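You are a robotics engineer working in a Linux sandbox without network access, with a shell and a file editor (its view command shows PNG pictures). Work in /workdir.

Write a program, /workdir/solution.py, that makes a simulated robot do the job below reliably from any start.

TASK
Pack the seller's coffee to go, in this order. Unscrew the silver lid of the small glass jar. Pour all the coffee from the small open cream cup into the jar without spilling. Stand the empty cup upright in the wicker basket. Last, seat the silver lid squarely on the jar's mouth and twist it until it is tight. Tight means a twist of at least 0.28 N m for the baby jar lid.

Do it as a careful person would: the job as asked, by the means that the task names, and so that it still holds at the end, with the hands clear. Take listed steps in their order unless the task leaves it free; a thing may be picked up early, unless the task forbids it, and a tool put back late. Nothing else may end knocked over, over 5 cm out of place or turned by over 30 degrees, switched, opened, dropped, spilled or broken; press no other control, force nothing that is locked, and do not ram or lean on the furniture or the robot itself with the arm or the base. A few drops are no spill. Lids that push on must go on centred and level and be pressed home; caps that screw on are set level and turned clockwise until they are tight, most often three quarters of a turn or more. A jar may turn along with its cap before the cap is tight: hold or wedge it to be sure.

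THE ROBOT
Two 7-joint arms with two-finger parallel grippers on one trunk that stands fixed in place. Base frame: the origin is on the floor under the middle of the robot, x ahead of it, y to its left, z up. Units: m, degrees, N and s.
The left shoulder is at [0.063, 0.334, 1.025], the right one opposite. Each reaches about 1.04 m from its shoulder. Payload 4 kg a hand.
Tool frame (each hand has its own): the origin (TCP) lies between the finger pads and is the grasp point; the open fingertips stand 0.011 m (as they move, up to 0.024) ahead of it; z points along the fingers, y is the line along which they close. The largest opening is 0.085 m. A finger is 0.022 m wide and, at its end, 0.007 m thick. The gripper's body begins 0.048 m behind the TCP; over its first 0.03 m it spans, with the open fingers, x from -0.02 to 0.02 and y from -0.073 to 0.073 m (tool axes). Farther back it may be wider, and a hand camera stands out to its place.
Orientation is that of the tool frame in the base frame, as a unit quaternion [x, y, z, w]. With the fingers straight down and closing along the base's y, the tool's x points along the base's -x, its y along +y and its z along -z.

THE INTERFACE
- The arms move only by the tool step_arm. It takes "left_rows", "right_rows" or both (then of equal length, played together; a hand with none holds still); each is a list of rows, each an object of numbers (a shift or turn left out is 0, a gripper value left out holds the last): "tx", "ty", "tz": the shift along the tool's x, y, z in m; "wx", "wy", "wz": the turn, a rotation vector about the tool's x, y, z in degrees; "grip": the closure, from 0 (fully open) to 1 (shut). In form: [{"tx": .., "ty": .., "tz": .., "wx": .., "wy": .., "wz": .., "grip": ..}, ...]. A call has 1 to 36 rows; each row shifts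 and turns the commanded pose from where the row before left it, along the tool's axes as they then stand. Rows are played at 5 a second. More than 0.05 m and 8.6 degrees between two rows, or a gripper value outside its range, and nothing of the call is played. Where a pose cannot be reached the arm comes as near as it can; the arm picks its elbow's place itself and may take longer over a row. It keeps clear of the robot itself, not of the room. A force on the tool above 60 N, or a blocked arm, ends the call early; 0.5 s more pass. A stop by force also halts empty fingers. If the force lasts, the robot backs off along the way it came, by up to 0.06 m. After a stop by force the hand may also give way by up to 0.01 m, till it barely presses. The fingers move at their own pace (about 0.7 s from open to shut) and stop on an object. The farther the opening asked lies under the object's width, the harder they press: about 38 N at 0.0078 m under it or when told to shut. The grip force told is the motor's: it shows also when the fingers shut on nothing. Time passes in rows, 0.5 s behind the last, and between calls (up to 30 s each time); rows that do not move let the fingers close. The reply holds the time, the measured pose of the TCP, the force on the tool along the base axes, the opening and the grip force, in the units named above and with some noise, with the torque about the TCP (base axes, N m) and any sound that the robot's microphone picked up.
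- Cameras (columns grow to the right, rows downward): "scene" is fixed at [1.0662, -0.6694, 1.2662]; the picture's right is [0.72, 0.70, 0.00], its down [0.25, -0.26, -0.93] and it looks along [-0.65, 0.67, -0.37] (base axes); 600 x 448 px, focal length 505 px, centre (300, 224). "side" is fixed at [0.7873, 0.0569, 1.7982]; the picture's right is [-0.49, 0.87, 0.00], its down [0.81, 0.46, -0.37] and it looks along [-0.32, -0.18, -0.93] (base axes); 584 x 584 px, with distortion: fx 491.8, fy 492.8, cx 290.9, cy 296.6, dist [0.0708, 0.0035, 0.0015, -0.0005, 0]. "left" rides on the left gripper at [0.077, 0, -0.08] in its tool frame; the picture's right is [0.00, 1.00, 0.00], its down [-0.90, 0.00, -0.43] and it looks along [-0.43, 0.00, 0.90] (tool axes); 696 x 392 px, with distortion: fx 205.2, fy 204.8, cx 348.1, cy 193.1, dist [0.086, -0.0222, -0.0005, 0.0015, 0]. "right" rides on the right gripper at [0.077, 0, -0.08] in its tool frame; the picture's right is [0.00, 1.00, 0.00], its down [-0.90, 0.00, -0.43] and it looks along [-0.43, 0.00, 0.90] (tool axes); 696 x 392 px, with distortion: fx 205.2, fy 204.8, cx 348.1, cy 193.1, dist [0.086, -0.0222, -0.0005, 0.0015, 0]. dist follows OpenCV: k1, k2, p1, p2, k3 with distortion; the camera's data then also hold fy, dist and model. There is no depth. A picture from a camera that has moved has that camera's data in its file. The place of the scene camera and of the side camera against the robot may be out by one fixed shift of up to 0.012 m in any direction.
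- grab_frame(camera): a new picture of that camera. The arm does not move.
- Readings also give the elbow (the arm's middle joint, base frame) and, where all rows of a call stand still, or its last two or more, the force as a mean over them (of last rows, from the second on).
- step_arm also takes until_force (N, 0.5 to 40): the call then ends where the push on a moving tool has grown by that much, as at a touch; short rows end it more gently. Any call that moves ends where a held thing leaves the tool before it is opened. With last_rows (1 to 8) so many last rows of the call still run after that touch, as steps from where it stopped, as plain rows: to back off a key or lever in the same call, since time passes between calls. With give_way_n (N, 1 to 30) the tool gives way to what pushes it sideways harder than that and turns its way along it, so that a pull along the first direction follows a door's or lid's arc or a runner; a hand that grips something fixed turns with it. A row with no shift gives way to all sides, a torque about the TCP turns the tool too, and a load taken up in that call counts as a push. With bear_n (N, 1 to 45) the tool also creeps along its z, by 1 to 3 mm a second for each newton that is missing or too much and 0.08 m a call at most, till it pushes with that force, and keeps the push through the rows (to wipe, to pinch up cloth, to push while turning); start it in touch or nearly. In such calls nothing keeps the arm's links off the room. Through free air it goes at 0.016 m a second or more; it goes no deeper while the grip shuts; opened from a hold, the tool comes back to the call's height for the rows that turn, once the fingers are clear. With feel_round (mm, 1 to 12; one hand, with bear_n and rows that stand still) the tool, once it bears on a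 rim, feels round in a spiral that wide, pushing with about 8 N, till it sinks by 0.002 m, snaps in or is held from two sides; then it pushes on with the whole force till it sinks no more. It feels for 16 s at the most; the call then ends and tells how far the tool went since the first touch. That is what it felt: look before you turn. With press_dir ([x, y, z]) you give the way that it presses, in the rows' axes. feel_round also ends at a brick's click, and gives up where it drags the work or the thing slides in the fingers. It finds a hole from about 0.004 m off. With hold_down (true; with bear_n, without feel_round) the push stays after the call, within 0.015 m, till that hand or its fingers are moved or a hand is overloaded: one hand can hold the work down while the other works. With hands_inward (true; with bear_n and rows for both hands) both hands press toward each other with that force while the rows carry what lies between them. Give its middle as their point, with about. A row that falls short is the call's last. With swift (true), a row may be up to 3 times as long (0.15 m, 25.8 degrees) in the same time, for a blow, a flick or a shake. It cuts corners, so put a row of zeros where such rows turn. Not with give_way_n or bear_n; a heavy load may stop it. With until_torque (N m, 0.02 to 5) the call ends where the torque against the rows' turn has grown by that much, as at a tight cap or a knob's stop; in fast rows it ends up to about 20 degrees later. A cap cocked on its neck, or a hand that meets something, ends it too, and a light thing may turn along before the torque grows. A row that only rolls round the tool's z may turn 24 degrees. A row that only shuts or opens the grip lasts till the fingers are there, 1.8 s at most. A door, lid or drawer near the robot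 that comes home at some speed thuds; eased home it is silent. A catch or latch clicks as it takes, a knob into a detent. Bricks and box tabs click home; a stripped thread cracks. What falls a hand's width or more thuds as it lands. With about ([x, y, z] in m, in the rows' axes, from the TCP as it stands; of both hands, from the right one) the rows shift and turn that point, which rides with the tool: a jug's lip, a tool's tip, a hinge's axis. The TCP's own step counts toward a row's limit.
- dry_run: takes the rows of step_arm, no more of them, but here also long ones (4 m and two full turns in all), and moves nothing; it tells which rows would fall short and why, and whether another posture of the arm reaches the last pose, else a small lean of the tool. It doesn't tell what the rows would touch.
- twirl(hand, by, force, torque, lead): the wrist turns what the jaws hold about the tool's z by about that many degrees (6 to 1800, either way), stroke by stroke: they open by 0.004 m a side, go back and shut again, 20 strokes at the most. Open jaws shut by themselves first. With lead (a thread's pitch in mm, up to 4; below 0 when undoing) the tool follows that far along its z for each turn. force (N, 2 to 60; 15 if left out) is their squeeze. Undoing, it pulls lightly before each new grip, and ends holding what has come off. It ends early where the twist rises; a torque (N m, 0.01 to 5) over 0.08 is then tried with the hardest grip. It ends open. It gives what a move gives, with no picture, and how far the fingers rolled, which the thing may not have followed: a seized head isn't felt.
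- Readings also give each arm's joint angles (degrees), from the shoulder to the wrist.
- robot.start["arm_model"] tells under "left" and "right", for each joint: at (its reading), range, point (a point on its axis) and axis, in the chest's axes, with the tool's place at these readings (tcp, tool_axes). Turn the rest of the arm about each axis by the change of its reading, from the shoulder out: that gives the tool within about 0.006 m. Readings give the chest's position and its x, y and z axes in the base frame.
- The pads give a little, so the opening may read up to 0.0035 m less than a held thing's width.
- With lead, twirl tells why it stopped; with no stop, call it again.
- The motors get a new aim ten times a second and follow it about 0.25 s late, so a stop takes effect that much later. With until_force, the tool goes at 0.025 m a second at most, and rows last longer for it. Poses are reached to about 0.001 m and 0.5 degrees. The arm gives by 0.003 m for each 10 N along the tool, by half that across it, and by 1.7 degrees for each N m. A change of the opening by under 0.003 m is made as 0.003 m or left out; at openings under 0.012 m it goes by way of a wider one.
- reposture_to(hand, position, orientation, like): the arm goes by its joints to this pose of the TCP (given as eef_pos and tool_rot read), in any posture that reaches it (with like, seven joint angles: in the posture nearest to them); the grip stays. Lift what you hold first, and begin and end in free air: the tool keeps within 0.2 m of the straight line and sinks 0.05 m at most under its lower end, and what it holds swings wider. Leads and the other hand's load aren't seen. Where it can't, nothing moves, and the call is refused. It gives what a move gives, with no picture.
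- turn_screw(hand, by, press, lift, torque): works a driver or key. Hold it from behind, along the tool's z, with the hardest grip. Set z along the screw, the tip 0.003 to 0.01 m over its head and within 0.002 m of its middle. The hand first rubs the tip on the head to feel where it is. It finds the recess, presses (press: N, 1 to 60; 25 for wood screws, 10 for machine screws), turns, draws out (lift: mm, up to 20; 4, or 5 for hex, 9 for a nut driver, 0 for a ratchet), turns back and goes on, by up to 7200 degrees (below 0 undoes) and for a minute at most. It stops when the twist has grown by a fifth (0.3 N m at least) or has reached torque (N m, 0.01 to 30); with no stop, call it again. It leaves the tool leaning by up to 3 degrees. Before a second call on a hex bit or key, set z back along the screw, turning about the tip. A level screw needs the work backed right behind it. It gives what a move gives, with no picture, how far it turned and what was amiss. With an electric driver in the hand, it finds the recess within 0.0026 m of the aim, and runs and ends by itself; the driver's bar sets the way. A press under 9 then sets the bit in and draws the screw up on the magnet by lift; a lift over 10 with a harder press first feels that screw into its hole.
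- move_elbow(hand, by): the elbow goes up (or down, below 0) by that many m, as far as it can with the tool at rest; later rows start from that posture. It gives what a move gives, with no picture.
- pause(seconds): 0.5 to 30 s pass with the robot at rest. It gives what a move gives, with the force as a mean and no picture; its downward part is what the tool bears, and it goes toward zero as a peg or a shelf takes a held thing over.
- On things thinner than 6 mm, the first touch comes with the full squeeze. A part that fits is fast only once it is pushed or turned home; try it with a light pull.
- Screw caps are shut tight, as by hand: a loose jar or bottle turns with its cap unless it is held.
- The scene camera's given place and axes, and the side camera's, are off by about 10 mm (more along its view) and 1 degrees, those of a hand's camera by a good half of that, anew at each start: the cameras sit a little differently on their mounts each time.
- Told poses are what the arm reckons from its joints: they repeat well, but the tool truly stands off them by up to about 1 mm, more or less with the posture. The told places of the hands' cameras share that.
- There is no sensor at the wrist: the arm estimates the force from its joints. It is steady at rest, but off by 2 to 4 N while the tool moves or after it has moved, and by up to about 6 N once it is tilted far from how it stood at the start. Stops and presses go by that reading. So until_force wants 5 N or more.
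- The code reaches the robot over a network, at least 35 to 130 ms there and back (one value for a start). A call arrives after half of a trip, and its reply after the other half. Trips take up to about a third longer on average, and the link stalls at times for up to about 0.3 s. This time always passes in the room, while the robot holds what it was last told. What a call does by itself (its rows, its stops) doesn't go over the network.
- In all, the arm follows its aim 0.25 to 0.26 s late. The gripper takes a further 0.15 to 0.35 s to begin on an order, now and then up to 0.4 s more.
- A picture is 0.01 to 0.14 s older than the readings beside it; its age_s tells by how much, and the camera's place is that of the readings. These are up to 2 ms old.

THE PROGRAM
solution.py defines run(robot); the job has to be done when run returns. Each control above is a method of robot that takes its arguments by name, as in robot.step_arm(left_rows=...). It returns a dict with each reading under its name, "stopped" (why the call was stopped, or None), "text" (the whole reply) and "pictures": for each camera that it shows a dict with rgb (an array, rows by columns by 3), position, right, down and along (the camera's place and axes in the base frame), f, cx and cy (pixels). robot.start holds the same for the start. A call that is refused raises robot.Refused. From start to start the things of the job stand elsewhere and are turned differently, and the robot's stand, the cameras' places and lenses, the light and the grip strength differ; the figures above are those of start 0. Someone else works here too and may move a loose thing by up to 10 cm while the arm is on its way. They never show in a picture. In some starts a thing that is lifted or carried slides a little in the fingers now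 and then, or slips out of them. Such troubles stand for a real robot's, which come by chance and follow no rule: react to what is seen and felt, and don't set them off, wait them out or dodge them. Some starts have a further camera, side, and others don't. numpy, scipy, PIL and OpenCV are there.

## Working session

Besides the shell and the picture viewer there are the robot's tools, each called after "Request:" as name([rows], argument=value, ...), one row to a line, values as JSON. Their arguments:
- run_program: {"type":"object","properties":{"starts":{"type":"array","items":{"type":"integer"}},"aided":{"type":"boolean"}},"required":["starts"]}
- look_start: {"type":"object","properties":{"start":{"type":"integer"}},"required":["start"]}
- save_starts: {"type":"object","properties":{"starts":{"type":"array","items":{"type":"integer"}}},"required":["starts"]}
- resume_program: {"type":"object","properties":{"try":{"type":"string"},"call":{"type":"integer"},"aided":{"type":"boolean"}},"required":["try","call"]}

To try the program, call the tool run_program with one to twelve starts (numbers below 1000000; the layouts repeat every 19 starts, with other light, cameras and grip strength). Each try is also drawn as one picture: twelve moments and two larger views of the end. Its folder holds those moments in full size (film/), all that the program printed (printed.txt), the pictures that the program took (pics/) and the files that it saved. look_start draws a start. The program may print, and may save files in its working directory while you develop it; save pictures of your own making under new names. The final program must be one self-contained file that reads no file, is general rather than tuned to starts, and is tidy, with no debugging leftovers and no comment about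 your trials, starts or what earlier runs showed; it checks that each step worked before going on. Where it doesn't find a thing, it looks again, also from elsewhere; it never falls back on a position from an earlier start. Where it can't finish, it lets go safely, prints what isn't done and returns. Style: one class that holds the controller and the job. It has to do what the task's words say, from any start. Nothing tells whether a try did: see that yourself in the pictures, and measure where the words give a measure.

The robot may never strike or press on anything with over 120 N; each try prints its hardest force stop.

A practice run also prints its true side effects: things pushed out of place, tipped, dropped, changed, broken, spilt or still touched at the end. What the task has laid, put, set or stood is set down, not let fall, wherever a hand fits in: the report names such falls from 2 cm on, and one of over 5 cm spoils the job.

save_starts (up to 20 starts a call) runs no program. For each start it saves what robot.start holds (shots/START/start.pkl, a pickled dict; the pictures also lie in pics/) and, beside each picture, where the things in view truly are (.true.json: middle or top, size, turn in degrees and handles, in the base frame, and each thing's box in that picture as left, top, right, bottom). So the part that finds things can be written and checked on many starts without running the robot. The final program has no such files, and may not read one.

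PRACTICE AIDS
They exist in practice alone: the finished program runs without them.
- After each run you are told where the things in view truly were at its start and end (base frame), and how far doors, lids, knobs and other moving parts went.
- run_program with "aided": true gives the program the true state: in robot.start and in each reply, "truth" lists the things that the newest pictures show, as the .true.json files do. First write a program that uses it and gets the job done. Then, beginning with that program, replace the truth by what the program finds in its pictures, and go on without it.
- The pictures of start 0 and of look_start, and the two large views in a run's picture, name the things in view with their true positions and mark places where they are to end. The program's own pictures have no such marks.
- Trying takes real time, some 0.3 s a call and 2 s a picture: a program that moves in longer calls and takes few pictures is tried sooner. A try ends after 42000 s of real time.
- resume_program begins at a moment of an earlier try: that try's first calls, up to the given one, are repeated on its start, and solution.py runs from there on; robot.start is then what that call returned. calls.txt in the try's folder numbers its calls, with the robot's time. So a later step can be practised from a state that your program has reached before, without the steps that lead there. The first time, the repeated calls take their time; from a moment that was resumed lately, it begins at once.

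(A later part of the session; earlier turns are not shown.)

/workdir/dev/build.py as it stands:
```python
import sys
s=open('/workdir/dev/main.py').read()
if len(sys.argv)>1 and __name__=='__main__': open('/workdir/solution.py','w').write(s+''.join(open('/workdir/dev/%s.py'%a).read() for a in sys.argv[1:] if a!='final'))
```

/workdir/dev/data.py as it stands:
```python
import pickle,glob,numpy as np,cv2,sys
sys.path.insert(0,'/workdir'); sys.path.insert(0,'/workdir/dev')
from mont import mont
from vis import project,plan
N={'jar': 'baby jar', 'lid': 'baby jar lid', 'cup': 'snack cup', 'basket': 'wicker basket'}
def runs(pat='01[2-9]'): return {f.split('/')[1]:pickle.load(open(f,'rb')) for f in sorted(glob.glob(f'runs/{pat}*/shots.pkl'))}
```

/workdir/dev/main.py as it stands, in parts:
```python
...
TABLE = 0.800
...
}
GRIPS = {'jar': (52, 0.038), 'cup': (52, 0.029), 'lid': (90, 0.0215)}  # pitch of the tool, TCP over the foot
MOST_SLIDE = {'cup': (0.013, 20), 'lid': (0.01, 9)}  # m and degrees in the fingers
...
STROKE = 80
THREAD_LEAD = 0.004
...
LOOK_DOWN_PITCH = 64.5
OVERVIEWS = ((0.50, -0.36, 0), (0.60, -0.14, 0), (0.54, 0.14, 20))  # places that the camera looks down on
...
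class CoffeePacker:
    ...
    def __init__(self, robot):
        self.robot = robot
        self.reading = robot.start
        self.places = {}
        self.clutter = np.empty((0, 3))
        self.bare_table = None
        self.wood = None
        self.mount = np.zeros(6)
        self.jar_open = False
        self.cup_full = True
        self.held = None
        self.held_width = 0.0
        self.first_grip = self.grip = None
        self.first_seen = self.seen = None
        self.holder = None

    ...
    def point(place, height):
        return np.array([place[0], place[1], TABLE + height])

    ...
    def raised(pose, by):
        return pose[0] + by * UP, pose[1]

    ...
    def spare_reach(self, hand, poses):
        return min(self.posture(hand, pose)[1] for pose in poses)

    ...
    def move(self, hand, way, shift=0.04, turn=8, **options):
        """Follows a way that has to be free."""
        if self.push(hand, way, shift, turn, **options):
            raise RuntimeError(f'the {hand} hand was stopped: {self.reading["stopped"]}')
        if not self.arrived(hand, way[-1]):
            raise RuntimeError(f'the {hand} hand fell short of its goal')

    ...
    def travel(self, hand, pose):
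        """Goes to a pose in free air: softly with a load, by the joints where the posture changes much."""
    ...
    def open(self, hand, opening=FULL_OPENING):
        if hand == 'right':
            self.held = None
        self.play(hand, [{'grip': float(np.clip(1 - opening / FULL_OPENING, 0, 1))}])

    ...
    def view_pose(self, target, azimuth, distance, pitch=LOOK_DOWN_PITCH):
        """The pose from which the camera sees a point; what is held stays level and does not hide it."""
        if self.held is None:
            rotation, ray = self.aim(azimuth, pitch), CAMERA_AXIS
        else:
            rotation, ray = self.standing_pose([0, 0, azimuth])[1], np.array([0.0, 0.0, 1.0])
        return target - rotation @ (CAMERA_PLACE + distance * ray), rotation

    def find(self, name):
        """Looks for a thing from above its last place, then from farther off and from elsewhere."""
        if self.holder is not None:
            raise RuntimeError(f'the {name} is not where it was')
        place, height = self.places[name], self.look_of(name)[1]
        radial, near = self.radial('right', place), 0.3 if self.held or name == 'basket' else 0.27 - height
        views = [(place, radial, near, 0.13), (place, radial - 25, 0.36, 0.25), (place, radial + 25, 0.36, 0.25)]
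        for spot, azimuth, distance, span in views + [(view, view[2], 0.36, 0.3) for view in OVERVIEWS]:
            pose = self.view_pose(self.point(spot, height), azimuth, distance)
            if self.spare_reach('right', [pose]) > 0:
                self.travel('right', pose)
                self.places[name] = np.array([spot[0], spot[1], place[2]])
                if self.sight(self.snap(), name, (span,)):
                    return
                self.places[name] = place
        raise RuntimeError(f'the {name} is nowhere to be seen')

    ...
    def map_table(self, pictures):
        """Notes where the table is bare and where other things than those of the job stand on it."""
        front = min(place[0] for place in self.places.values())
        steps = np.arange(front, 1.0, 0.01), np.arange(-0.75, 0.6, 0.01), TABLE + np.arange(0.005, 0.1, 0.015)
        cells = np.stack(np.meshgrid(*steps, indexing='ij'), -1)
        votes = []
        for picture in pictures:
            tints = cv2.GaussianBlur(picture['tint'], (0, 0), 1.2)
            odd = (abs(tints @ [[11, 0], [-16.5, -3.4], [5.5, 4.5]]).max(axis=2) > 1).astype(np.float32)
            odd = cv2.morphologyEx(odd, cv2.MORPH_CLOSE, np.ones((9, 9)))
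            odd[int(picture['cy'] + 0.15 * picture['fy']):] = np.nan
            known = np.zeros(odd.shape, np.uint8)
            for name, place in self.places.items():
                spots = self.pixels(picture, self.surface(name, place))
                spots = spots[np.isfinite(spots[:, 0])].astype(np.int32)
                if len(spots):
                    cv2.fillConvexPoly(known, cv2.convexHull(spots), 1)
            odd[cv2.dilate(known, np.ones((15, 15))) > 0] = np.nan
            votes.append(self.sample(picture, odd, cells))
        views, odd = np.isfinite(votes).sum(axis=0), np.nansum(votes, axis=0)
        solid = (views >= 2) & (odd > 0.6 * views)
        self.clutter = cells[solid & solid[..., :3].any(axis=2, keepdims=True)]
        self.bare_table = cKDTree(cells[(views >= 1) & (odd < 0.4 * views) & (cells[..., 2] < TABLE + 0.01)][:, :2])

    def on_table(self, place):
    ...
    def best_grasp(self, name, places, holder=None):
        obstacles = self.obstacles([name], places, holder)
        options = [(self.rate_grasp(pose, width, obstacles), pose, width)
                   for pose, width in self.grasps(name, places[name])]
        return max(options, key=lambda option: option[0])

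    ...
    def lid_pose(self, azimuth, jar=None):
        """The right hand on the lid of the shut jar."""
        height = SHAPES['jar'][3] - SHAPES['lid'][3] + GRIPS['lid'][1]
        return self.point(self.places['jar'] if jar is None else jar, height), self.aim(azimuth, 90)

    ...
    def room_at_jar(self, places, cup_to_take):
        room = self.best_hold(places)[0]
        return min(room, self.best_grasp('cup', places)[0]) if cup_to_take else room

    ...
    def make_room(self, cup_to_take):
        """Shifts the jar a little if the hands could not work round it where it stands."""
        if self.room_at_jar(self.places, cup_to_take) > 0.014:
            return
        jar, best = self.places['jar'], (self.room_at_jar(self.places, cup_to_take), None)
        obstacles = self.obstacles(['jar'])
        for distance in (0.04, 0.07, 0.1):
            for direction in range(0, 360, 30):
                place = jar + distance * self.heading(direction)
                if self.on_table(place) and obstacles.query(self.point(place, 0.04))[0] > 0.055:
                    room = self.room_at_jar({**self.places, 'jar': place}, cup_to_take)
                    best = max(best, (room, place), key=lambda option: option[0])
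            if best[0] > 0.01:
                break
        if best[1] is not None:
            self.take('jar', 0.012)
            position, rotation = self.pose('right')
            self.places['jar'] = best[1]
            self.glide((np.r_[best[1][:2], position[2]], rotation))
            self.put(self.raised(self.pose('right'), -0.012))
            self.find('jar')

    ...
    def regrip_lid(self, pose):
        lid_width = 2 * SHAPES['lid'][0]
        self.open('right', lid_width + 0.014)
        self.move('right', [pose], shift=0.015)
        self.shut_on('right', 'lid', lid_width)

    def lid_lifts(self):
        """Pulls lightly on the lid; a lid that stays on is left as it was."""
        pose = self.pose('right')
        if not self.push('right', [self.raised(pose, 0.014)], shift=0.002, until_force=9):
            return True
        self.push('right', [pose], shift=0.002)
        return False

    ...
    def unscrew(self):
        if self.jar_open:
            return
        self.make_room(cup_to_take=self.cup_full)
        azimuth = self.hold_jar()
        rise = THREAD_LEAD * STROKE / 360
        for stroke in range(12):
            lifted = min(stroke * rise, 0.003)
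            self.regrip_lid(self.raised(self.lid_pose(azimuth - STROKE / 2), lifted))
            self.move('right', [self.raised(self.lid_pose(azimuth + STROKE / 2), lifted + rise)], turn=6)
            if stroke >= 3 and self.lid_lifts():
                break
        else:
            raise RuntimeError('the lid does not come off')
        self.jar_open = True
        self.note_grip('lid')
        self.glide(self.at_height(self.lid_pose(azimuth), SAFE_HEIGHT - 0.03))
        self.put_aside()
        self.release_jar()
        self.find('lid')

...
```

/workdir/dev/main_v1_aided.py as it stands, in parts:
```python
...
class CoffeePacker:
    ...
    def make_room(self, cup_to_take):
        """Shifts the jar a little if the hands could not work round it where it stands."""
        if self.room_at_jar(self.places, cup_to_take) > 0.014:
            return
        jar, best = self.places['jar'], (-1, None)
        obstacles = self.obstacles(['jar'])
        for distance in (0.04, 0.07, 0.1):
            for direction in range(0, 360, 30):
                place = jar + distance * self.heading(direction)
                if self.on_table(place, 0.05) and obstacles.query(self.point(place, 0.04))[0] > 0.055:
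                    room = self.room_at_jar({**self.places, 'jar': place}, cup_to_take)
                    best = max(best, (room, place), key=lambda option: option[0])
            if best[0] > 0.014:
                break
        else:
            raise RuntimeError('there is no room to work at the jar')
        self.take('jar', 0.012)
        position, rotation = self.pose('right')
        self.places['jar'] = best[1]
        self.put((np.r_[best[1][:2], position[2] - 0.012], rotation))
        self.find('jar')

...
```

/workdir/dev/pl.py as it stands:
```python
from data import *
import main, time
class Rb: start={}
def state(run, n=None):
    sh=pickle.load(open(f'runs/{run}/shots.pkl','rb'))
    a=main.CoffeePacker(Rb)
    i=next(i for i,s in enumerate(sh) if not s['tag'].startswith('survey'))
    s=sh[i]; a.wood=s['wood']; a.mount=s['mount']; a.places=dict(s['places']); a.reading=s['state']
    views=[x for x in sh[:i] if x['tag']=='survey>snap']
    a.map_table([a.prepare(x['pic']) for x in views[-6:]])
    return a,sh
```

Request:
resume_program(try="017_start69", call=78, aided=true)

```text
start 69: the program ran to its end; ended at 173 s after 2 calls; force stops 0; side effects: jar is still touched; jar/cap is still touched; picture: runs/019_start69/film.png
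truly, at the start (base frame, m): baby jar middle [0.63, -0.15, 0.831], turned 180.0 degrees; snack cup middle [0.618, -0.372, 0.826], turned -74.0 degrees; wicker basket top [0.6, 0.139, 0.807], turned 92.0 degrees; wicker basket middle [0.6, 0.139, 0.841], turned 92.0 degrees; baby jar lid middle [0.63, -0.15, 0.858], turned 180.0 degrees; scale power switch middle [0.764, 0.052, 0.822], slid to 0.0 (shut 0.0, open 0.008)
truly, at the end (base frame, m): baby jar middle [0.627, -0.152, 0.831], turned -176.0 degrees; snack cup middle [0.618, -0.372, 0.826], turned -74.0 degrees; wicker basket top [0.6, 0.139, 0.807], turned 92.0 degrees; baby jar lid middle [0.626, -0.154, 0.874], turned 101.0 degrees; pepper-labeled shaker flap middle [0.766, -0.178, 0.865], turned to -0.0 degrees (shut 0.0, open 120.0); kitchen scale tare button middle [0.764, -0.07, 0.819], slid to -0.0 (shut 0.0, open 0.002); pepper-labeled shaker middle [0.79, -0.18, 0.83], turned 175.0 degrees; pepper-labeled shaker top middle [0.79, -0.18, 0.858], turned 175.0 degrees; salt-labeled shaker flap middle [0.77, -0.266, 0.865], turned to -0.0 degrees (shut 0.0, open 120.0); salt-labeled shaker middle [0.79, -0.265, 0.83], turned -176.0 degrees; salt-labeled shaker top middle [0.79, -0.265, 0.858], turned -176.0 degrees; scale power switch middle [0.764, 0.052, 0.822], slid to 0.0 (shut 0.0, open 0.008); kitchen scale middle [0.85, -0.015, 0.809], turned -90.0 degrees; wicker basket middle [0.6, 0.139, 0.841], turned 92.0 degrees; serving bowl middle [0.81, -0.415, 0.83], turned 180.0 degrees; coin middle [0.76, 0.15, 0.801], turned -180.0 degrees
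truly, parts that move: scale power switch slides from 0 (shut) to 8 (open) mm: 0 at the start, 0 to 0 on the way, 0 at the end; salt-labeled shaker flap turns from 0 (shut) to 120 (open) degrees: -0 at the start, -0 to -0 on the way, -0 at the end; pepper-labeled shaker flap turns from 0 (shut) to 120 (open) degrees: -0 at the start, -0 to -0 on the way, -0 at the end; kitchen scale tare button slides from 0 (shut) to 2 (open) mm: -0 at the start, -0 to -0 on the way, -0 at the end; dial turns from 0 (shut) to 355 (open) degrees: 0 at the start, 0 to 0 on the way, 0 at the end
start [0.6257, -0.1527, 0.8716] [1.7, 2.8, 2.9] -0.04 0.04 0.0571 None
True
lift [0.6251, -0.1533, 0.8846] [0.7, 1.4, 0.5] -0.13 0.06 0.0571 None
[('baby jar', [0.627, -0.152, 0.831], -176.0, 0), ('baby jar lid', [0.626, -0.154, 0.874], 101.0, 0)]
```

```bash
cd /workdir && python3 - <<'EOF'
s=open('dev/main.py').read()
def rep(a,b,n=1):
    global s
    assert s.count(a)==n,(a,s.count(a)); s=s.replace(a,b)
rep("'jar': (52, 0.038)","'jar': (90, 0.044)")
rep("        self.jar_open = False\n        self.cup_full","        self.jar_open = self.lid_loosened = False\n        self.cup_full")
rep("""        self.bare_table = cKDTree(cells[(views >= 1) & (odd < 0.4 * views) & (cells[..., 2] < TABLE + 0.01)][:, :2])
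""","""        beside_things = cKDTree([place[:2] for place in self.places.values()]).query(cells[..., :2])[0] < 0.07
        self.bare_table = cKDTree(cells[..., 0, :2][((views >= 1) & (odd < 0.4 * views) | beside_things)[..., 0]])
""")
rep("""        for distance in (0.04, 0.07, 0.1):""","""        for distance in (0.035, 0.06, 0.09, 0.13):""")
rep("""            if best[0] > 0.01:
                break""","""            if best[0] > 0.014:
                break""")
rep("""        rise = THREAD_LEAD * STROKE / 360
        for stroke in range(12):
            lifted = min(stroke * rise, 0.003)
            self.regrip_lid(self.raised(self.lid_pose(azimuth - STROKE / 2), lifted))
            self.move('right', [self.raised(self.lid_pose(azimuth + STROKE / 2), lifted + rise)], turn=6)
            if stroke >= 3 and self.lid_lifts():
                break
""","""        rise = THREAD_LEAD * STROKE / 360
        maybe_loose, self.lid_loosened = self.lid_loosened, True
        for stroke in range(12):
            lifted = 0.002 if maybe_loose else min(stroke * rise, 0.003)
            self.regrip_lid(self.raised(self.lid_pose(azimuth - STROKE / 2), lifted))
            if maybe_loose and stroke == 0 and self.lid_lifts():
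                break
            self.move('right', [self.raised(self.lid_pose(azimuth + STROKE / 2), lifted + rise)], turn=6)
            if (maybe_loose or stroke >= 3) and self.lid_lifts():
                break
""")
a=s.index("        for spot, azimuth, distance, span in views +"); b=s.index("                self.places[name] = np.array([spot[0]")
s=s[:a]+'''        views += [(view, view[2], 0.36, 0.3) for view in sorted(OVERVIEWS, key=lambda view: abs(view[1] - place[1]))]
        for spot, azimuth, distance, span in views:
            poses = [self.view_pose(self.point(spot, height), azimuth, distance, pitch) for pitch in (LOOK_DOWN_PITCH, 55, 45)]
            pose = next((pose for pose in poses if self.spare_reach('right', [pose]) > 0.005), None)
            if pose is not None:
                self.travel('right', pose)
'''+s[b:]
open('dev/main.py','w').write(s)
EOF
python3 dev/build.py spy; cat > /tmp/t.py <<'EOF'
import sys; sys.path.insert(0,'/workdir/dev')
from pl import *
a,sh=state('018_start72')
print(a.best_grasp('jar',a.places))
a.take=lambda *x:print('take'); a.glide=lambda p:print(p[0]); a.put=lambda p:0; a.find=lambda n:0
a.make_room(True); print(a.room_at_jar(a.places,True))
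a,sh=state('018_start77')
a.travel=lambda h,p:print(p[0],np.degrees(np.arcsin(-p[1][2,2]))); a.snap=lambda:0; a.sight=lambda *x:0
try: a.find('basket')
except RuntimeError as e: print(e)
EOF
python3 /tmp/t.py
```

```text
(np.float64(0.026444444444444444), (array([ 0.6295223 , -0.05024478,  0.844     ]), array([[ 5.92190515e-02,  9.98245012e-01,  7.25224218e-18],
       [ 9.98245012e-01, -5.92190515e-02,  1.22249756e-16],
       [ 1.22464680e-16,  1.49975978e-32, -1.00000000e+00]])), 0.066)
take
[ 0.6295223  -0.01524478  0.9502    ]
0.024276145410625817
[0.5093359  0.32908431 1.06746486] 55.0
[0.44572713 0.32353025 1.10954696] 45.00000000000001
[0.52813103 0.26806246 1.10954696] 45.0
[0.50727655 0.12808964 1.13572457] 64.49999999999997
[ 0.56517643 -0.14        1.13572457] 64.5
[ 0.46517643 -0.36        1.13572457] 64.5
the basket is nowhere to be seen
```

```bash
cd /workdir && python3 - <<'EOF'
s=open('dev/main.py').read()
def rep(a,b,n=1):
    global s
    assert s.count(a)==n,(a,s.count(a)); s=s.replace(a,b)
rep("beside_things = cKDTree([place[:2] for place in self.places.values()]).query(cells[..., :2])[0] < 0.07","round_jar = np.linalg.norm(cells[..., :2] - self.places['jar'][:2], axis=-1) < 0.07")
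rep("| beside_things)","| round_jar)")
open('dev/main.py','w').write(s)
EOF
python3 dev/build.py spy; python3 /tmp/t.py | sed -n 4,6p
```

```text
take
[ 0.6295223  -0.01524478  0.9502    ]
0.024276145410625817
```

Request:
run_program(starts=[78,79,80,81,82,83,84,85,86,87,88,91])

```text
start 78: the program ran to its end; ended at 351 s after 193 calls; force stops 0; side effects: none; picture: runs/020_start78/film.png
truly, at the start (base frame, m): baby jar middle [0.63, -0.15, 0.831], turned 180.0 degrees; snack cup middle [0.495, -0.339, 0.826], turned 112.0 degrees; wicker basket top [0.568, 0.055, 0.807], turned 92.0 degrees; wicker basket middle [0.568, 0.055, 0.841], turned 92.0 degrees; baby jar lid middle [0.63, -0.15, 0.858], turned 180.0 degrees
truly, at the end (base frame, m): baby jar middle [0.628, -0.153, 0.831], turned -176.0 degrees; snack cup middle [0.569, 0.057, 0.833], turned -157.0 degrees; wicker basket top [0.568, 0.055, 0.807], turned 92.0 degrees; baby jar lid middle [0.628, -0.153, 0.858], turned -109.0 degrees; pepper-labeled shaker flap middle [0.766, -0.178, 0.865], turned to -0.0 degrees (shut 0.0, open 120.0); salt-labeled shaker flap middle [0.77, -0.266, 0.865], turned to -0.0 degrees (shut 0.0, open 120.0); pepper-labeled shaker top middle [0.79, -0.18, 0.858], turned 175.0 degrees; pepper-labeled shaker middle [0.79, -0.18, 0.83], turned 175.0 degrees; kitchen scale tare button middle [0.764, -0.07, 0.819], slid to -0.0 (shut 0.0, open 0.002); salt-labeled shaker top middle [0.79, -0.265, 0.858], turned -176.0 degrees; wicker basket middle [0.568, 0.055, 0.841], turned 92.0 degrees; salt-labeled shaker middle [0.79, -0.265, 0.83], turned -176.0 degrees; scale power switch middle [0.764, 0.052, 0.822], slid to 0.0 (shut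 0.0, open 0.008); kitchen scale middle [0.85, -0.015, 0.809], turned -90.0 degrees; serving bowl middle [0.81, -0.415, 0.83], turned 180.0 degrees; coin middle [0.76, 0.15, 0.801], turned -180.0 degrees
truly, parts that move: salt-labeled shaker flap turns from 0 (shut) to 120 (open) degrees: -0 at the start, -0 to -0 on the way, -0 at the end; pepper-labeled shaker flap turns from 0 (shut) to 120 (open) degrees: -0 at the start, -0 to -0 on the way, -0 at the end; kitchen scale tare button slides from 0 (shut) to 2 (open) mm: -0 at the start, -0 to -0 on the way, -0 at the end; scale power switch slides from 0 (shut) to 8 (open) mm: 0 at the start, 0 to 0 on the way, 0 at the end; dial turns from 0 (shut) to 355 (open) degrees: 0 at the start, 0 to 0 on the way, 0 at the end
137 shut_jar>seat_lid the right tool went since the first touch: [-0.0028, -0.0014, -0.009] / stopped in row 4 (right hand): it sank
turn 280
The coffee is packed.
t=351 193 l1/2 l2/3 c1/1 c1/2 c1/1 c2/6 l1/1 l1/3 l1/3

start 79: the program ran to its end; ended at 334 s after 189 calls; force stops 0; side effects: none; picture: runs/020_start79/film.png
truly, at the start (base frame, m): baby jar middle [0.63, -0.05, 0.831], turned 180.0 degrees; snack cup middle [0.59, -0.155, 0.826], turned -26.0 degrees; wicker basket top [0.579, 0.214, 0.807], turned 180.0 degrees; wicker basket middle [0.579, 0.214, 0.841], turned 180.0 degrees; baby jar lid middle [0.63, -0.05, 0.858], turned 180.0 degrees; salt-labeled shaker flap middle [0.77, -0.167, 0.865], turned to -0.0 degrees (shut 0.0, open 120.0)
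truly, at the end (base frame, m): baby jar middle [0.629, -0.052, 0.831], turned 179.0 degrees; snack cup middle [0.581, 0.222, 0.833], turned -43.0 degrees; wicker basket top [0.579, 0.214, 0.807], turned 180.0 degrees; baby jar lid middle [0.629, -0.052, 0.858], turned -109.0 degrees; pepper-labeled shaker flap middle [0.766, -0.078, 0.865], turned to -0.0 degrees (shut 0.0, open 120.0); salt-labeled shaker flap middle [0.77, -0.167, 0.865], turned to -0.0 degrees (shut 0.0, open 120.0); pepper-labeled shaker top middle [0.79, -0.08, 0.858], turned 175.0 degrees; pepper-labeled shaker middle [0.79, -0.08, 0.83], turned 175.0 degrees; kitchen scale tare button middle [0.764, 0.03, 0.819], slid to -0.0 (shut 0.0, open 0.002); salt-labeled shaker top middle [0.79, -0.165, 0.858], turned -176.0 degrees; salt-labeled shaker middle [0.79, -0.165, 0.83], turned -176.0 degrees; scale power switch middle [0.764, 0.152, 0.822], slid to 0.0 (shut 0.0, open 0.008); wicker basket middle [0.579, 0.214, 0.841], turned 180.0 degrees; kitchen scale middle [0.85, 0.085, 0.809], turned -90.0 degrees; serving bowl middle [0.81, -0.315, 0.83], turned 180.0 degrees; coin middle [0.76, 0.25, 0.801], turned 180.0 degrees
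truly, parts that move: salt-labeled shaker flap turns from 0 (shut) to 120 (open) degrees: -0 at the start, -0 to -0 on the way, -0 at the end; pepper-labeled shaker flap turns from 0 (shut) to 120 (open) degrees: -0 at the start, -0 to -0 on the way, -0 at the end; kitchen scale tare button slides from 0 (shut) to 2 (open) mm: -0 at the start, -0 to -0 on the way, -0 at the end; scale power switch slides from 0 (shut) to 8 (open) mm: 0 at the start, 0 to 0 on the way, 0 at the end; dial turns from 0 (shut) to 355 (open) degrees: 0 at the start, 0 to 0 on the way, 0 at the end
turn 264
The coffee is packed.
t=334 189 l1/0 l1/2 c1/0 c0/1 c0/1 c1/1 l2/3 l2/1 l1/1

start 80: the program ran to its end; ended at 369 s after 194 calls; force stops 0; side effects: none; picture: runs/020_start80/film.png
truly, at the start (base frame, m): baby jar middle [0.63, -0.15, 0.831], turned 180.0 degrees; snack cup middle [0.654, -0.448, 0.826], turned -125.0 degrees; wicker basket top [0.555, 0.141, 0.807], turned 102.0 degrees; wicker basket middle [0.555, 0.141, 0.841], turned 102.0 degrees
truly, at the end (base frame, m): baby jar middle [0.629, -0.152, 0.831], turned -179.0 degrees; snack cup middle [0.552, 0.13, 0.833], turned 0.0 degrees; wicker basket top [0.555, 0.141, 0.807], turned 102.0 degrees; baby jar lid middle [0.629, -0.152, 0.858], turned -112.0 degrees; pepper-labeled shaker flap middle [0.766, -0.178, 0.865], turned to -0.0 degrees (shut 0.0, open 120.0); salt-labeled shaker flap middle [0.77, -0.267, 0.865], turned to -0.0 degrees (shut 0.0, open 120.0); pepper-labeled shaker top middle [0.79, -0.18, 0.858], turned 175.0 degrees; pepper-labeled shaker middle [0.79, -0.18, 0.83], turned 175.0 degrees; kitchen scale tare button middle [0.764, -0.07, 0.819], slid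 to -0.0 (shut 0.0, open 0.002); salt-labeled shaker top middle [0.79, -0.265, 0.858], turned -176.0 degrees; salt-labeled shaker middle [0.79, -0.265, 0.83], turned -176.0 degrees; scale power switch middle [0.764, 0.052, 0.822], slid to 0.0 (shut 0.0, open 0.008); kitchen scale middle [0.85, -0.015, 0.809], turned -90.0 degrees; wicker basket middle [0.555, 0.141, 0.841], turned 102.0 degrees; serving bowl middle [0.81, -0.415, 0.83], turned 180.0 degrees; coin middle [0.76, 0.15, 0.801], turned 180.0 degrees
truly, parts that move: salt-labeled shaker flap turns from 0 (shut) to 120 (open) degrees: -0 at the start, -0 to -0 on the way, -0 at the end; pepper-labeled shaker flap turns from 0 (shut) to 120 (open) degrees: -0 at the start, -0 to -0 on the way, -0 at the end; kitchen scale tare button slides from 0 (shut) to 2 (open) mm: -0 at the start, -0 to -0 on the way, -0 at the end; scale power switch slides from 0 (shut) to 8 (open) mm: 0 at the start, 0 to 0 on the way, 0 at the end; dial turns from 0 (shut) to 355 (open) degrees: 0 at the start, 0 to 0 on the way, 0 at the end
137 shut_jar>seat_lid the right tool went since the first touch: [-0.0006, -0.0006, -0.0084] / stopped in row 4 (right hand): it san
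turn 288
The coffee is packed.
t=368 194 l1/0 l1/1 c0/1 c3/0 c3/3 c4/4 l1/3 l5/1 l6/1

start 81: the program ran to its end; ended at 348 s after 191 calls; force stops 0; side effects: none; picture: runs/020_start81/film.png
truly, at the start (base frame, m): baby jar middle [0.63, -0.1, 0.831], turned 180.0 degrees; snack cup middle [0.644, -0.328, 0.826], turned 124.0 degrees; wicker basket top [0.565, 0.219, 0.807], turned 68.0 degrees; wicker basket middle [0.565, 0.219, 0.841], turned 68.0 degrees; baby jar lid middle [0.63, -0.1, 0.858], turned 180.0 degrees; scale power switch middle [0.764, 0.102, 0.822], slid to 0.0 (shut 0.0, open 0.008); salt-labeled shaker flap middle [0.77, -0.216, 0.865], turned to -0.0 degrees (shut 0.0, open 120.0)
truly, at the end (base frame, m): baby jar middle [0.63, -0.103, 0.831], turned 179.0 degrees; snack cup middle [0.56, 0.216, 0.833], turned 153.0 degrees; wicker basket top [0.564, 0.218, 0.807], turned 68.0 degrees; baby jar lid middle [0.63, -0.103, 0.858], turned -132.0 degrees; pepper-labeled shaker flap middle [0.766, -0.128, 0.865], turned to -0.0 degrees (shut 0.0, open 120.0); salt-labeled shaker flap middle [0.77, -0.216, 0.865], turned to -0.0 degrees (shut 0.0, open 120.0); pepper-labeled shaker top middle [0.79, -0.13, 0.858], turned 175.0 degrees; pepper-labeled shaker middle [0.79, -0.13, 0.83], turned 175.0 degrees; kitchen scale tare button middle [0.764, -0.02, 0.819], slid to -0.0 (shut 0.0, open 0.002); salt-labeled shaker top middle [0.79, -0.215, 0.858], turned -176.0 degrees; salt-labeled shaker middle [0.79, -0.215, 0.83], turned -176.0 degrees; scale power switch middle [0.764, 0.102, 0.822], slid to 0.0 (shut 0.0, open 0.008); kitchen scale middle [0.85, 0.035, 0.809], turned -90.0 degrees; serving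 bowl middle [0.81, -0.365, 0.83], turned 180.0 degrees; wicker basket middle [0.564, 0.218, 0.841], turned 68.0 degrees; coin middle [0.76, 0.2, 0.801], turned -180.0 degrees
truly, parts that move: scale power switch slides from 0 (shut) to 8 (open) mm: 0 at the start, 0 to 0 on the way, 0 at the end; salt-labeled shaker flap turns from 0 (shut) to 120 (open) degrees: -0 at the start, -0 to -0 on the way, -0 at the end; pepper-labeled shaker flap turns from 0 (shut) to 120 (open) degrees: -0 at the start, -0 to -0 on the way, -0 at the end; kitchen scale tare button slides from 0 (shut) to 2 (open) mm: -0 at the start, -0 to -0 on the way, -0 at the end; dial turns from 0 (shut) to 355 (open) degrees: 0 at the start, 0 to 0 on the way, 0 at the end
turn 280
The coffee is packed.
t=348 191 l1/0 l1/1 c0/1 c1/1 c0/1 c1/5 l0/1 l1/1 l1/1

start 82: the program ran to its end; ended at 352 s after 192 calls; force stops 0; side effects: none; picture: runs/020_start82/film.png
truly, at the start (base frame, m): baby jar middle [0.68, -0.05, 0.831], turned 180.0 degrees; snack cup middle [0.611, -0.192, 0.826], turned 140.0 degrees; wicker basket top [0.62, 0.245, 0.807], turned 89.0 degrees
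truly, at the end (base frame, m): baby jar middle [0.677, -0.051, 0.831], turned -176.0 degrees; snack cup middle [0.621, 0.249, 0.833], turned -179.0 degrees; wicker basket top [0.62, 0.245, 0.807], turned 89.0 degrees; baby jar lid middle [0.677, -0.051, 0.858], turned -133.0 degrees; pepper-labeled shaker flap middle [0.816, -0.078, 0.865], turned to -0.0 degrees (shut 0.0, open 120.0); salt-labeled shaker flap middle [0.82, -0.166, 0.865], turned to -0.0 degrees (shut 0.0, open 120.0); pepper-labeled shaker top middle [0.84, -0.08, 0.858], turned 175.0 degrees; pepper-labeled shaker middle [0.84, -0.08, 0.83], turned 175.0 degrees; kitchen scale tare button middle [0.814, 0.03, 0.819], slid to -0.0 (shut 0.0, open 0.002); salt-labeled shaker top middle [0.84, -0.165, 0.858], turned -176.0 degrees; salt-labeled shaker middle [0.84, -0.165, 0.83], turned -176.0 degrees; scale power switch middle [0.814, 0.152, 0.822], slid to 0.0 (shut 0.0, open 0.008); kitchen scale middle [0.9, 0.085, 0.809], turned -90.0 degrees; wicker basket middle [0.62, 0.245, 0.841], turned 89.0 degrees; serving bowl middle [0.86, -0.315, 0.83], turned 180.0 degrees; coin middle [0.81, 0.25, 0.801], turned -180.0 degrees
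truly, parts that move: salt-labeled shaker flap turns from 0 (shut) to 120 (open) degrees: -0 at the start, -0 to -0 on the way, -0 at the end; pepper-labeled shaker flap turns from 0 (shut) to 120 (open) degrees: -0 at the start, -0 to -0 on the way, -0 at the end; kitchen scale tare button slides from 0 (shut) to 2 (open) mm: -0 at the start, -0 to -0 on the way, -0 at the end; scale power switch slides from 0 (shut) to 8 (open) mm: 0 at the start, 0 to 0 on the way, 0 at the end; dial turns from 0 (shut) to 355 (open) degrees: 0 at the start, 0 to 0 on the way, 0 at the end
137 shut_jar>seat_lid the right tool went since the first touch: [-0.0006, -0.0016, -0.0086] / stopped in row 4 (right hand): it san
turn 280
The coffee is packed.
t=352 192 l1/2 l1/0 c1/0 c1/1 c1/0 c1/4 l3/2 l1/1 l1/0

start 83: the program ran to its end; ended at 357 s after 191 calls; force stops 0; side effects: none; picture: runs/020_start83/film.png
truly, at the start (base frame, m): baby jar middle [0.63, -0.1, 0.831], turned 180.0 degrees; snack cup middle [0.64, -0.203, 0.826], turned 49.0 degrees; wicker basket top [0.572, 0.214, 0.807], turned 175.0 degrees; wicker basket middle [0.572, 0.214, 0.841], turned 175.0 degrees; baby jar lid middle [0.63, -0.1, 0.858], turned 180.0 degrees
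truly, at the end (base frame, m): baby jar middle [0.63, -0.099, 0.831], turned -179.0 degrees; snack cup middle [0.577, 0.214, 0.833], turned 3.0 degrees; wicker basket top [0.572, 0.214, 0.807], turned 175.0 degrees; baby jar lid middle [0.63, -0.099, 0.858], turned -126.0 degrees; pepper-labeled shaker flap middle [0.766, -0.128, 0.865], turned to -0.0 degrees (shut 0.0, open 120.0); salt-labeled shaker flap middle [0.77, -0.217, 0.865], turned to -0.0 degrees (shut 0.0, open 120.0); pepper-labeled shaker top middle [0.79, -0.13, 0.858], turned 175.0 degrees; pepper-labeled shaker middle [0.79, -0.13, 0.83], turned 175.0 degrees; kitchen scale tare button middle [0.764, -0.02, 0.819], slid to -0.0 (shut 0.0, open 0.002); salt-labeled shaker top middle [0.79, -0.215, 0.858], turned -176.0 degrees; salt-labeled shaker middle [0.79, -0.215, 0.83], turned -176.0 degrees; scale power switch middle [0.764, 0.102, 0.822], slid to 0.0 (shut 0.0, open 0.008); kitchen scale middle [0.85, 0.035, 0.809], turned -90.0 degrees; wicker basket middle [0.572, 0.214, 0.841], turned 175.0 degrees; serving bowl middle [0.81, -0.365, 0.83], turned 180.0 degrees; coin middle [0.76, 0.2, 0.801], turned 180.0 degrees
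truly, parts that move: salt-labeled shaker flap turns from 0 (shut) to 120 (open) degrees: -0 at the start, -0 to -0 on the way, -0 at the end; pepper-labeled shaker flap turns from 0 (shut) to 120 (open) degrees: -0 at the start, -0 to -0 on the way, -0 at the end; kitchen scale tare button slides from 0 (shut) to 2 (open) mm: -0 at the start, -0 to -0 on the way, -0 at the end; scale power switch slides from 0 (shut) to 8 (open) mm: 0 at the start, 0 to 0 on the way, 0 at the end; dial turns from 0 (shut) to 355 (open) degrees: 0 at the start, 0 to 0 on the way, 0 at the end
turn 280
The coffee is packed.
t=357 191 l1/1 l0/2 c3/4 c6/5 c7/6 c7/5 l0/0 l0/0 l0/0

start 84: the program ran to its end; ended at 339 s after 191 calls; force stops 0; side effects: none; picture: runs/020_start84/film.png
truly, at the start (base frame, m): baby jar middle [0.63, -0.1, 0.831], turned 180.0 degrees; snack cup middle [0.665, -0.384, 0.826], turned 93.0 degrees; wicker basket top [0.569, 0.1, 0.807], turned 161.0 degrees; wicker basket middle [0.569, 0.1, 0.841], turned 161.0 degrees; baby jar lid middle [0.63, -0.1, 0.858], turned 180.0 degrees
truly, at the end (base frame, m): baby jar middle [0.626, -0.098, 0.831], turned -175.0 degrees; snack cup middle [0.576, 0.106, 0.833], turned 116.0 degrees; wicker basket top [0.569, 0.1, 0.807], turned 161.0 degrees; baby jar lid middle [0.626, -0.098, 0.858], turned -111.0 degrees; pepper-labeled shaker flap middle [0.766, -0.128, 0.865], turned to -0.0 degrees (shut 0.0, open 120.0); salt-labeled shaker flap middle [0.77, -0.217, 0.865], turned to -0.0 degrees (shut 0.0, open 120.0); pepper-labeled shaker top middle [0.79, -0.13, 0.858], turned 175.0 degrees; pepper-labeled shaker middle [0.79, -0.13, 0.83], turned 175.0 degrees;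 kitchen scale tare button middle [0.764, -0.02, 0.819], slid to -0.0 (shut 0.0, open 0.002); wicker basket middle [0.569, 0.1, 0.841], turned 161.0 degrees; salt-labeled shaker top middle [0.79, -0.215, 0.858], turned -176.0 degrees; salt-labeled shaker middle [0.79, -0.215, 0.83], turned -176.0 degrees; scale power switch middle [0.764, 0.102, 0.822], slid to 0.0 (shut 0.0, open 0.008); kitchen scale middle [0.85, 0.035, 0.809], turned -90.0 degrees; serving bowl middle [0.81, -0.365, 0.83], turned 180.0 degrees; coin middle [0.76, 0.2, 0.801], turned 180.0 degrees
truly, parts that move: salt-labeled shaker flap turns from 0 (shut) to 120 (open) degrees: -0 at the start, -0 to -0 on the way, -0 at the end; pepper-labeled shaker flap turns from 0 (shut) to 120 (open) degrees: -0 at the start, -0 to -0 on the way, -0 at the end; kitchen scale tare button slides from 0 (shut) to 2 (open) mm: -0 at the start, -0 to -0 on the way, -0 at the end; scale power switch slides from 0 (shut) to 8 (open) mm: 0 at the start, 0 to 0 on the way, 0 at the end; dial turns from 0 (shut) to 355 (open) degrees: 0 at the start, 0 to 0 on the way, 0 at the end
137 shut_jar>seat_lid the right tool went since the first touch: [-0.0011, 0.0011, -0.0094] / stopped in row 4 (right hand): it sank
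turn 272
The coffee is packed.
t=339 191 l1/2 l1/4 c0/1 c0/0 c1/2 c1/2 l2/1 l2/2 l2/2

start 85: the program ran to its end; ended at 356 s after 192 calls; force stops 0; side effects: none; picture: runs/020_start85/film.png
truly, at the start (base frame, m): baby jar middle [0.68, -0.1, 0.831], turned 180.0 degrees; snack cup middle [0.599, -0.338, 0.826], turned -94.0 degrees; wicker basket top [0.622, 0.272, 0.807], turned 93.0 degrees; baby jar lid middle [0.68, -0.1, 0.858], turned 180.0 degrees
truly, at the end (base frame, m): baby jar middle [0.677, -0.098, 0.831], turned -174.0 degrees; snack cup middle [0.621, 0.271, 0.833], turned -57.0 degrees; wicker basket top [0.622, 0.272, 0.807], turned 93.0 degrees; baby jar lid middle [0.677, -0.098, 0.858], turned -110.0 degrees; pepper-labeled shaker flap middle [0.816, -0.128, 0.865], turned to -0.0 degrees (shut 0.0, open 120.0); salt-labeled shaker flap middle [0.82, -0.216, 0.865], turned to -0.0 degrees (shut 0.0, open 120.0); pepper-labeled shaker top middle [0.84, -0.13, 0.858], turned 175.0 degrees; pepper-labeled shaker middle [0.84, -0.13, 0.83], turned 175.0 degrees; kitchen scale tare button middle [0.814, -0.02, 0.819], slid to -0.0 (shut 0.0, open 0.002); salt-labeled shaker top middle [0.84, -0.215, 0.858], turned -176.0 degrees; salt-labeled shaker middle [0.84, -0.215, 0.83], turned -176.0 degrees; scale power switch middle [0.814, 0.102, 0.822], slid to 0.0 (shut 0.0, open 0.008); kitchen scale middle [0.9, 0.035, 0.809], turned -90.0 degrees; serving bowl middle [0.86, -0.365, 0.83], turned 180.0 degrees; coin middle [0.81, 0.2, 0.801], turned -180.0 degrees; wicker basket middle [0.622, 0.272, 0.841], turned 93.0 degrees
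truly, parts that move: pepper-labeled shaker flap turns from 0 (shut) to 120 (open) degrees: -0 at the start, -0 to -0 on the way, -0 at the end; salt-labeled shaker flap turns from 0 (shut) to 120 (open) degrees: -0 at the start, -0 to -0 on the way, -0 at the end; kitchen scale tare button slides from 0 (shut) to 2 (open) mm: -0 at the start, -0 to -0 on the way, -0 at the end; scale power switch slides from 0 (shut) to 8 (open) mm: 0 at the start, 0 to 0 on the way, 0 at the end; dial turns from 0 (shut) to 355 (open) degrees: 0 at the start, 0 to 0 on the way, 0 at the end; spray bottle trigger turns from 0 (shut) to 20 (open) degrees: -0 at the start, -0 to -0 on the way, -0 at the end
137 shut_jar>seat_lid the right tool went since the first touch: [-0.0003, -0.0002, 0.0]
turn 280
The coffee is packed.
t=356 192 l1/0 l2/1 c0/0 c0/1 c0/1 c3/6 l1/1 l2/1 l2/0

start 86: the program ran to its end; ended at 339 s after 191 calls; force stops 0; side effects: none; picture: runs/020_start86/film.png
truly, at the start (base frame, m): baby jar middle [0.68, -0.1, 0.831], turned 180.0 degrees; snack cup middle [0.576, -0.353, 0.826], turned -92.0 degrees; wicker basket top [0.621, 0.17, 0.807], turned 88.0 degrees; wicker basket middle [0.621, 0.17, 0.841], turned 88.0 degrees; baby jar lid middle [0.68, -0.1, 0.858], turned 180.0 degrees
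truly, at the end (base frame, m): baby jar middle [0.68, -0.097, 0.831], turned -177.0 degrees; snack cup middle [0.625, 0.176, 0.833], turned -48.0 degrees; wicker basket top [0.621, 0.17, 0.807], turned 88.0 degrees; baby jar lid middle [0.68, -0.097, 0.858], turned -129.0 degrees; pepper-labeled shaker flap middle [0.816, -0.128, 0.865], turned to -0.0 degrees (shut 0.0, open 120.0); salt-labeled shaker flap middle [0.82, -0.217, 0.865], turned to -0.0 degrees (shut 0.0, open 120.0); pepper-labeled shaker top middle [0.84, -0.13, 0.858], turned 175.0 degrees; pepper-labeled shaker middle [0.84, -0.13, 0.83], turned 175.0 degrees; kitchen scale tare button middle [0.814, -0.02, 0.819], slid to -0.0 (shut 0.0, open 0.002); salt-labeled shaker top middle [0.84, -0.215, 0.858], turned -176.0 degrees; salt-labeled shaker middle [0.84, -0.215, 0.83], turned -176.0 degrees; scale power switch middle [0.814, 0.102, 0.822], slid to 0.0 (shut 0.0, open 0.008); wicker basket middle [0.621, 0.17, 0.841], turned 88.0 degrees; kitchen scale middle [0.9, 0.035, 0.809], turned -90.0 degrees; serving bowl middle [0.86, -0.365, 0.83], turned 180.0 degrees; coin middle [0.81, 0.2, 0.801], turned 180.0 degrees
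truly, parts that move: pepper-labeled shaker flap turns from 0 (shut) to 120 (open) degrees: -0 at the start, -0 to -0 on the way, -0 at the end; salt-labeled shaker flap turns from 0 (shut) to 120 (open) degrees: -0 at the start, -0 to -0 on the way, -0 at the end; kitchen scale tare button slides from 0 (shut) to 2 (open) mm: -0 at the start, -0 to -0 on the way, -0 at the end; scale power switch slides from 0 (shut) to 8 (open) mm: 0 at the start, 0 to 0 on the way, 0 at the end; dial turns from 0 (shut) to 355 (open) degrees: 0 at the start, 0 to 0 on the way, 0 at the end
137 shut_jar>seat_lid the right tool went since the first touch: [0.0013, -0.0003, -0.0084] / stopped in row 4 (right hand): it sank
turn 272
The coffee is packed.
t=339 191 l0/0 l1/0 c0/1 c0/1 c0/0 c1/1 l5/1 l4/0 l3/0

start 87: the program ran to its end; ended at 361 s after 192 calls; force stops 0; side effects: none; picture: runs/020_start87/film.png
truly, at the start (base frame, m): baby jar middle [0.63, -0.15, 0.831], turned 180.0 degrees; snack cup middle [0.487, -0.12, 0.826], turned -174.0 degrees; wicker basket top [0.577, 0.306, 0.807], turned -180.0 degrees; baby jar lid middle [0.63, -0.15, 0.858], turned 180.0 degrees; wicker basket middle [0.577, 0.306, 0.841], turned -180.0 degrees
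truly, at the end (base frame, m): baby jar middle [0.631, -0.149, 0.831], turned -179.0 degrees; snack cup middle [0.585, 0.312, 0.833], turned -143.0 degrees; wicker basket top [0.577, 0.306, 0.807], turned -180.0 degrees; baby jar lid middle [0.631, -0.149, 0.858], turned 0.0 degrees; pepper-labeled shaker flap middle [0.766, -0.178, 0.865], turned to -0.0 degrees (shut 0.0, open 120.0); salt-labeled shaker flap middle [0.77, -0.267, 0.865], turned to -0.0 degrees (shut 0.0, open 120.0); pepper-labeled shaker top middle [0.79, -0.18, 0.858], turned 175.0 degrees; pepper-labeled shaker middle [0.79, -0.18, 0.83], turned 175.0 degrees; kitchen scale tare button middle [0.764, -0.07, 0.819], slid to -0.0 (shut 0.0, open 0.002); salt-labeled shaker top middle [0.79, -0.265, 0.858], turned -176.0 degrees; salt-labeled shaker middle [0.79, -0.265, 0.83], turned -176.0 degrees; scale power switch middle [0.764, 0.052, 0.822], slid to 0.0 (shut 0.0, open 0.008); kitchen scale middle [0.85, -0.015, 0.809], turned -90.0 degrees; serving bowl middle [0.81, -0.415, 0.83], turned 180.0 degrees; coin middle [0.76, 0.15, 0.801], turned 180.0 degrees; dial middle [0.99, -0.17, 0.848], turned to 0.0 degrees (shut 0.0, open 355.0)
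truly, parts that move: salt-labeled shaker flap turns from 0 (shut) to 120 (open) degrees: -0 at the start, -0 to -0 on the way, -0 at the end; pepper-labeled shaker flap turns from 0 (shut) to 120 (open) degrees: -0 at the start, -0 to -0 on the way, -0 at the end; kitchen scale tare button slides from 0 (shut) to 2 (open) mm: -0 at the start, -0 to -0 on the way, -0 at the end; scale power switch slides from 0 (shut) to 8 (open) mm: 0 at the start, 0 to 0 on the way, 0 at the end; dial turns from 0 (shut) to 355 (open) degrees: 0 at the start, 0 to 0 on the way, 0 at the end
137 shut_jar>seat_lid the right tool went since the first touch: [-0.0011, -0.0001, -0.0091] / stopped in row 4 (right hand): it san
turn 280
The coffee is packed.
t=361 192 l2/5 l3/5 c1/0 c1/1 c1/1 c1/1 l2/3 l2/1 l2/2

start 88: the program ran to its end; ended at 356 s after 191 calls; force stops 0; side effects: none; picture: runs/020_start88/film.png
truly, at the start (base frame, m): baby jar middle [0.63, -0.15, 0.831], turned 180.0 degrees; snack cup middle [0.618, -0.372, 0.826], turned -74.0 degrees; wicker basket top [0.6, 0.139, 0.807], turned 92.0 degrees; baby jar lid middle [0.63, -0.15, 0.858], turned 180.0 degrees; wicker basket middle [0.6, 0.139, 0.841], turned 92.0 degrees
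truly, at the end (base frame, m): baby jar middle [0.628, -0.151, 0.831], turned -176.0 degrees; snack cup middle [0.603, 0.144, 0.833], turned -49.0 degrees; wicker basket top [0.6, 0.139, 0.807], turned 92.0 degrees; baby jar lid middle [0.628, -0.151, 0.858], turned -135.0 degrees; pepper-labeled shaker flap middle [0.766, -0.178, 0.865], turned to -0.0 degrees (shut 0.0, open 120.0); salt-labeled shaker flap middle [0.77, -0.266, 0.865], turned to -0.0 degrees (shut 0.0, open 120.0); pepper-labeled shaker top middle [0.79, -0.18, 0.858], turned 175.0 degrees; pepper-labeled shaker middle [0.79, -0.18, 0.83], turned 175.0 degrees; kitchen scale tare button middle [0.764, -0.07, 0.819], slid to -0.0 (shut 0.0, open 0.002); salt-labeled shaker top middle [0.79, -0.265, 0.858], turned -176.0 degrees; salt-labeled shaker middle [0.79, -0.265, 0.83], turned -176.0 degrees; scale power switch middle [0.764, 0.052, 0.822], slid to 0.0 (shut 0.0, open 0.008); wicker basket middle [0.6, 0.139, 0.841], turned 92.0 degrees; kitchen scale middle [0.85, -0.015, 0.809], turned -90.0 degrees; serving bowl middle [0.81, -0.415, 0.83], turned 180.0 degrees; coin middle [0.76, 0.15, 0.801], turned -180.0 degrees
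truly, parts that move: salt-labeled shaker flap turns from 0 (shut) to 120 (open) degrees: -0 at the start, -0 to -0 on the way, -0 at the end; pepper-labeled shaker flap turns from 0 (shut) to 120 (open) degrees: -0 at the start, -0 to -0 on the way, -0 at the end; kitchen scale tare button slides from 0 (shut) to 2 (open) mm: -0 at the start, -0 to -0 on the way, -0 at the end; scale power switch slides from 0 (shut) to 8 (open) mm: 0 at the start, 0 to 0 on the way, 0 at the end; dial turns from 0 (shut) to 355 (open) degrees: 0 at the start, 0 to 0 on the way, 0 at the end
turn 280
The coffee is packed.
t=355 191 l1/1 l2/3 c1/1 c0/0 c0/0 c0/0 l1/4 l2/3 l1/3

start 91: the program ran to its end; ended at 375 s after 208 calls; force stops 0; side effects: none; picture: runs/020_start91/film.png
truly, at the start (base frame, m): baby jar middle [0.63, -0.05, 0.831], turned 180.0 degrees; snack cup middle [0.634, -0.126, 0.826], turned 6.0 degrees; wicker basket top [0.581, 0.245, 0.807], turned -83.0 degrees; baby jar lid middle [0.63, -0.05, 0.858], turned 180.0 degrees; wicker basket middle [0.581, 0.245, 0.841], turned -83.0 degrees
truly, at the end (base frame, m): baby jar middle [0.628, -0.015, 0.831], turned -176.0 degrees; snack cup middle [0.581, 0.256, 0.833], turned 3.0 degrees; wicker basket top [0.581, 0.245, 0.807], turned -83.0 degrees; baby jar lid middle [0.628, -0.015, 0.858], turned -136.0 degrees; pepper-labeled shaker flap middle [0.766, -0.078, 0.865], turned to -0.0 degrees (shut 0.0, open 120.0); kitchen scale tare button middle [0.764, 0.03, 0.819], slid to -0.0 (shut 0.0, open 0.002); pepper-labeled shaker top middle [0.79, -0.08, 0.858], turned 175.0 degrees; salt-labeled shaker flap middle [0.77, -0.166, 0.865], turned to -0.0 degrees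 (shut 0.0, open 120.0); pepper-labeled shaker middle [0.79, -0.08, 0.83], turned 175.0 degrees; salt-labeled shaker top middle [0.79, -0.165, 0.858], turned -176.0 degrees; salt-labeled shaker middle [0.79, -0.165, 0.83], turned -176.0 degrees; scale power switch middle [0.764, 0.152, 0.822], slid to 0.0 (shut 0.0, open 0.008); wicker basket middle [0.581, 0.245, 0.841], turned -83.0 degrees; kitchen scale middle [0.85, 0.085, 0.809], turned -90.0 degrees; coin middle [0.76, 0.25, 0.801], turned -180.0 degrees; serving bowl middle [0.81, -0.315, 0.83], turned 180.0 degrees
truly, parts that move: salt-labeled shaker flap turns from 0 (shut) to 120 (open) degrees: -0 at the start, -0 to -0 on the way, -0 at the end; pepper-labeled shaker flap turns from 0 (shut) to 120 (open) degrees: -0 at the start, -0 to -0 on the way, -0 at the end; kitchen scale tare button slides from 0 (shut) to 2 (open) mm: -0 at the start, -0 to -0 on the way, -0 at the end; scale power switch slides from 0 (shut) to 8 (open) mm: 0 at the start, 0 to 0 on the way, 0 at the end; dial turns from 0 (shut) to 355 (open) degrees: 0 at the start, 0 to 0 on the way, 0 at the end
turn 280
The coffee is packed.
t=374 208 l1/1 l2/1 c0/0 c0/1 c1/3 c2/6 l2/0 l3/0 l3/1
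```

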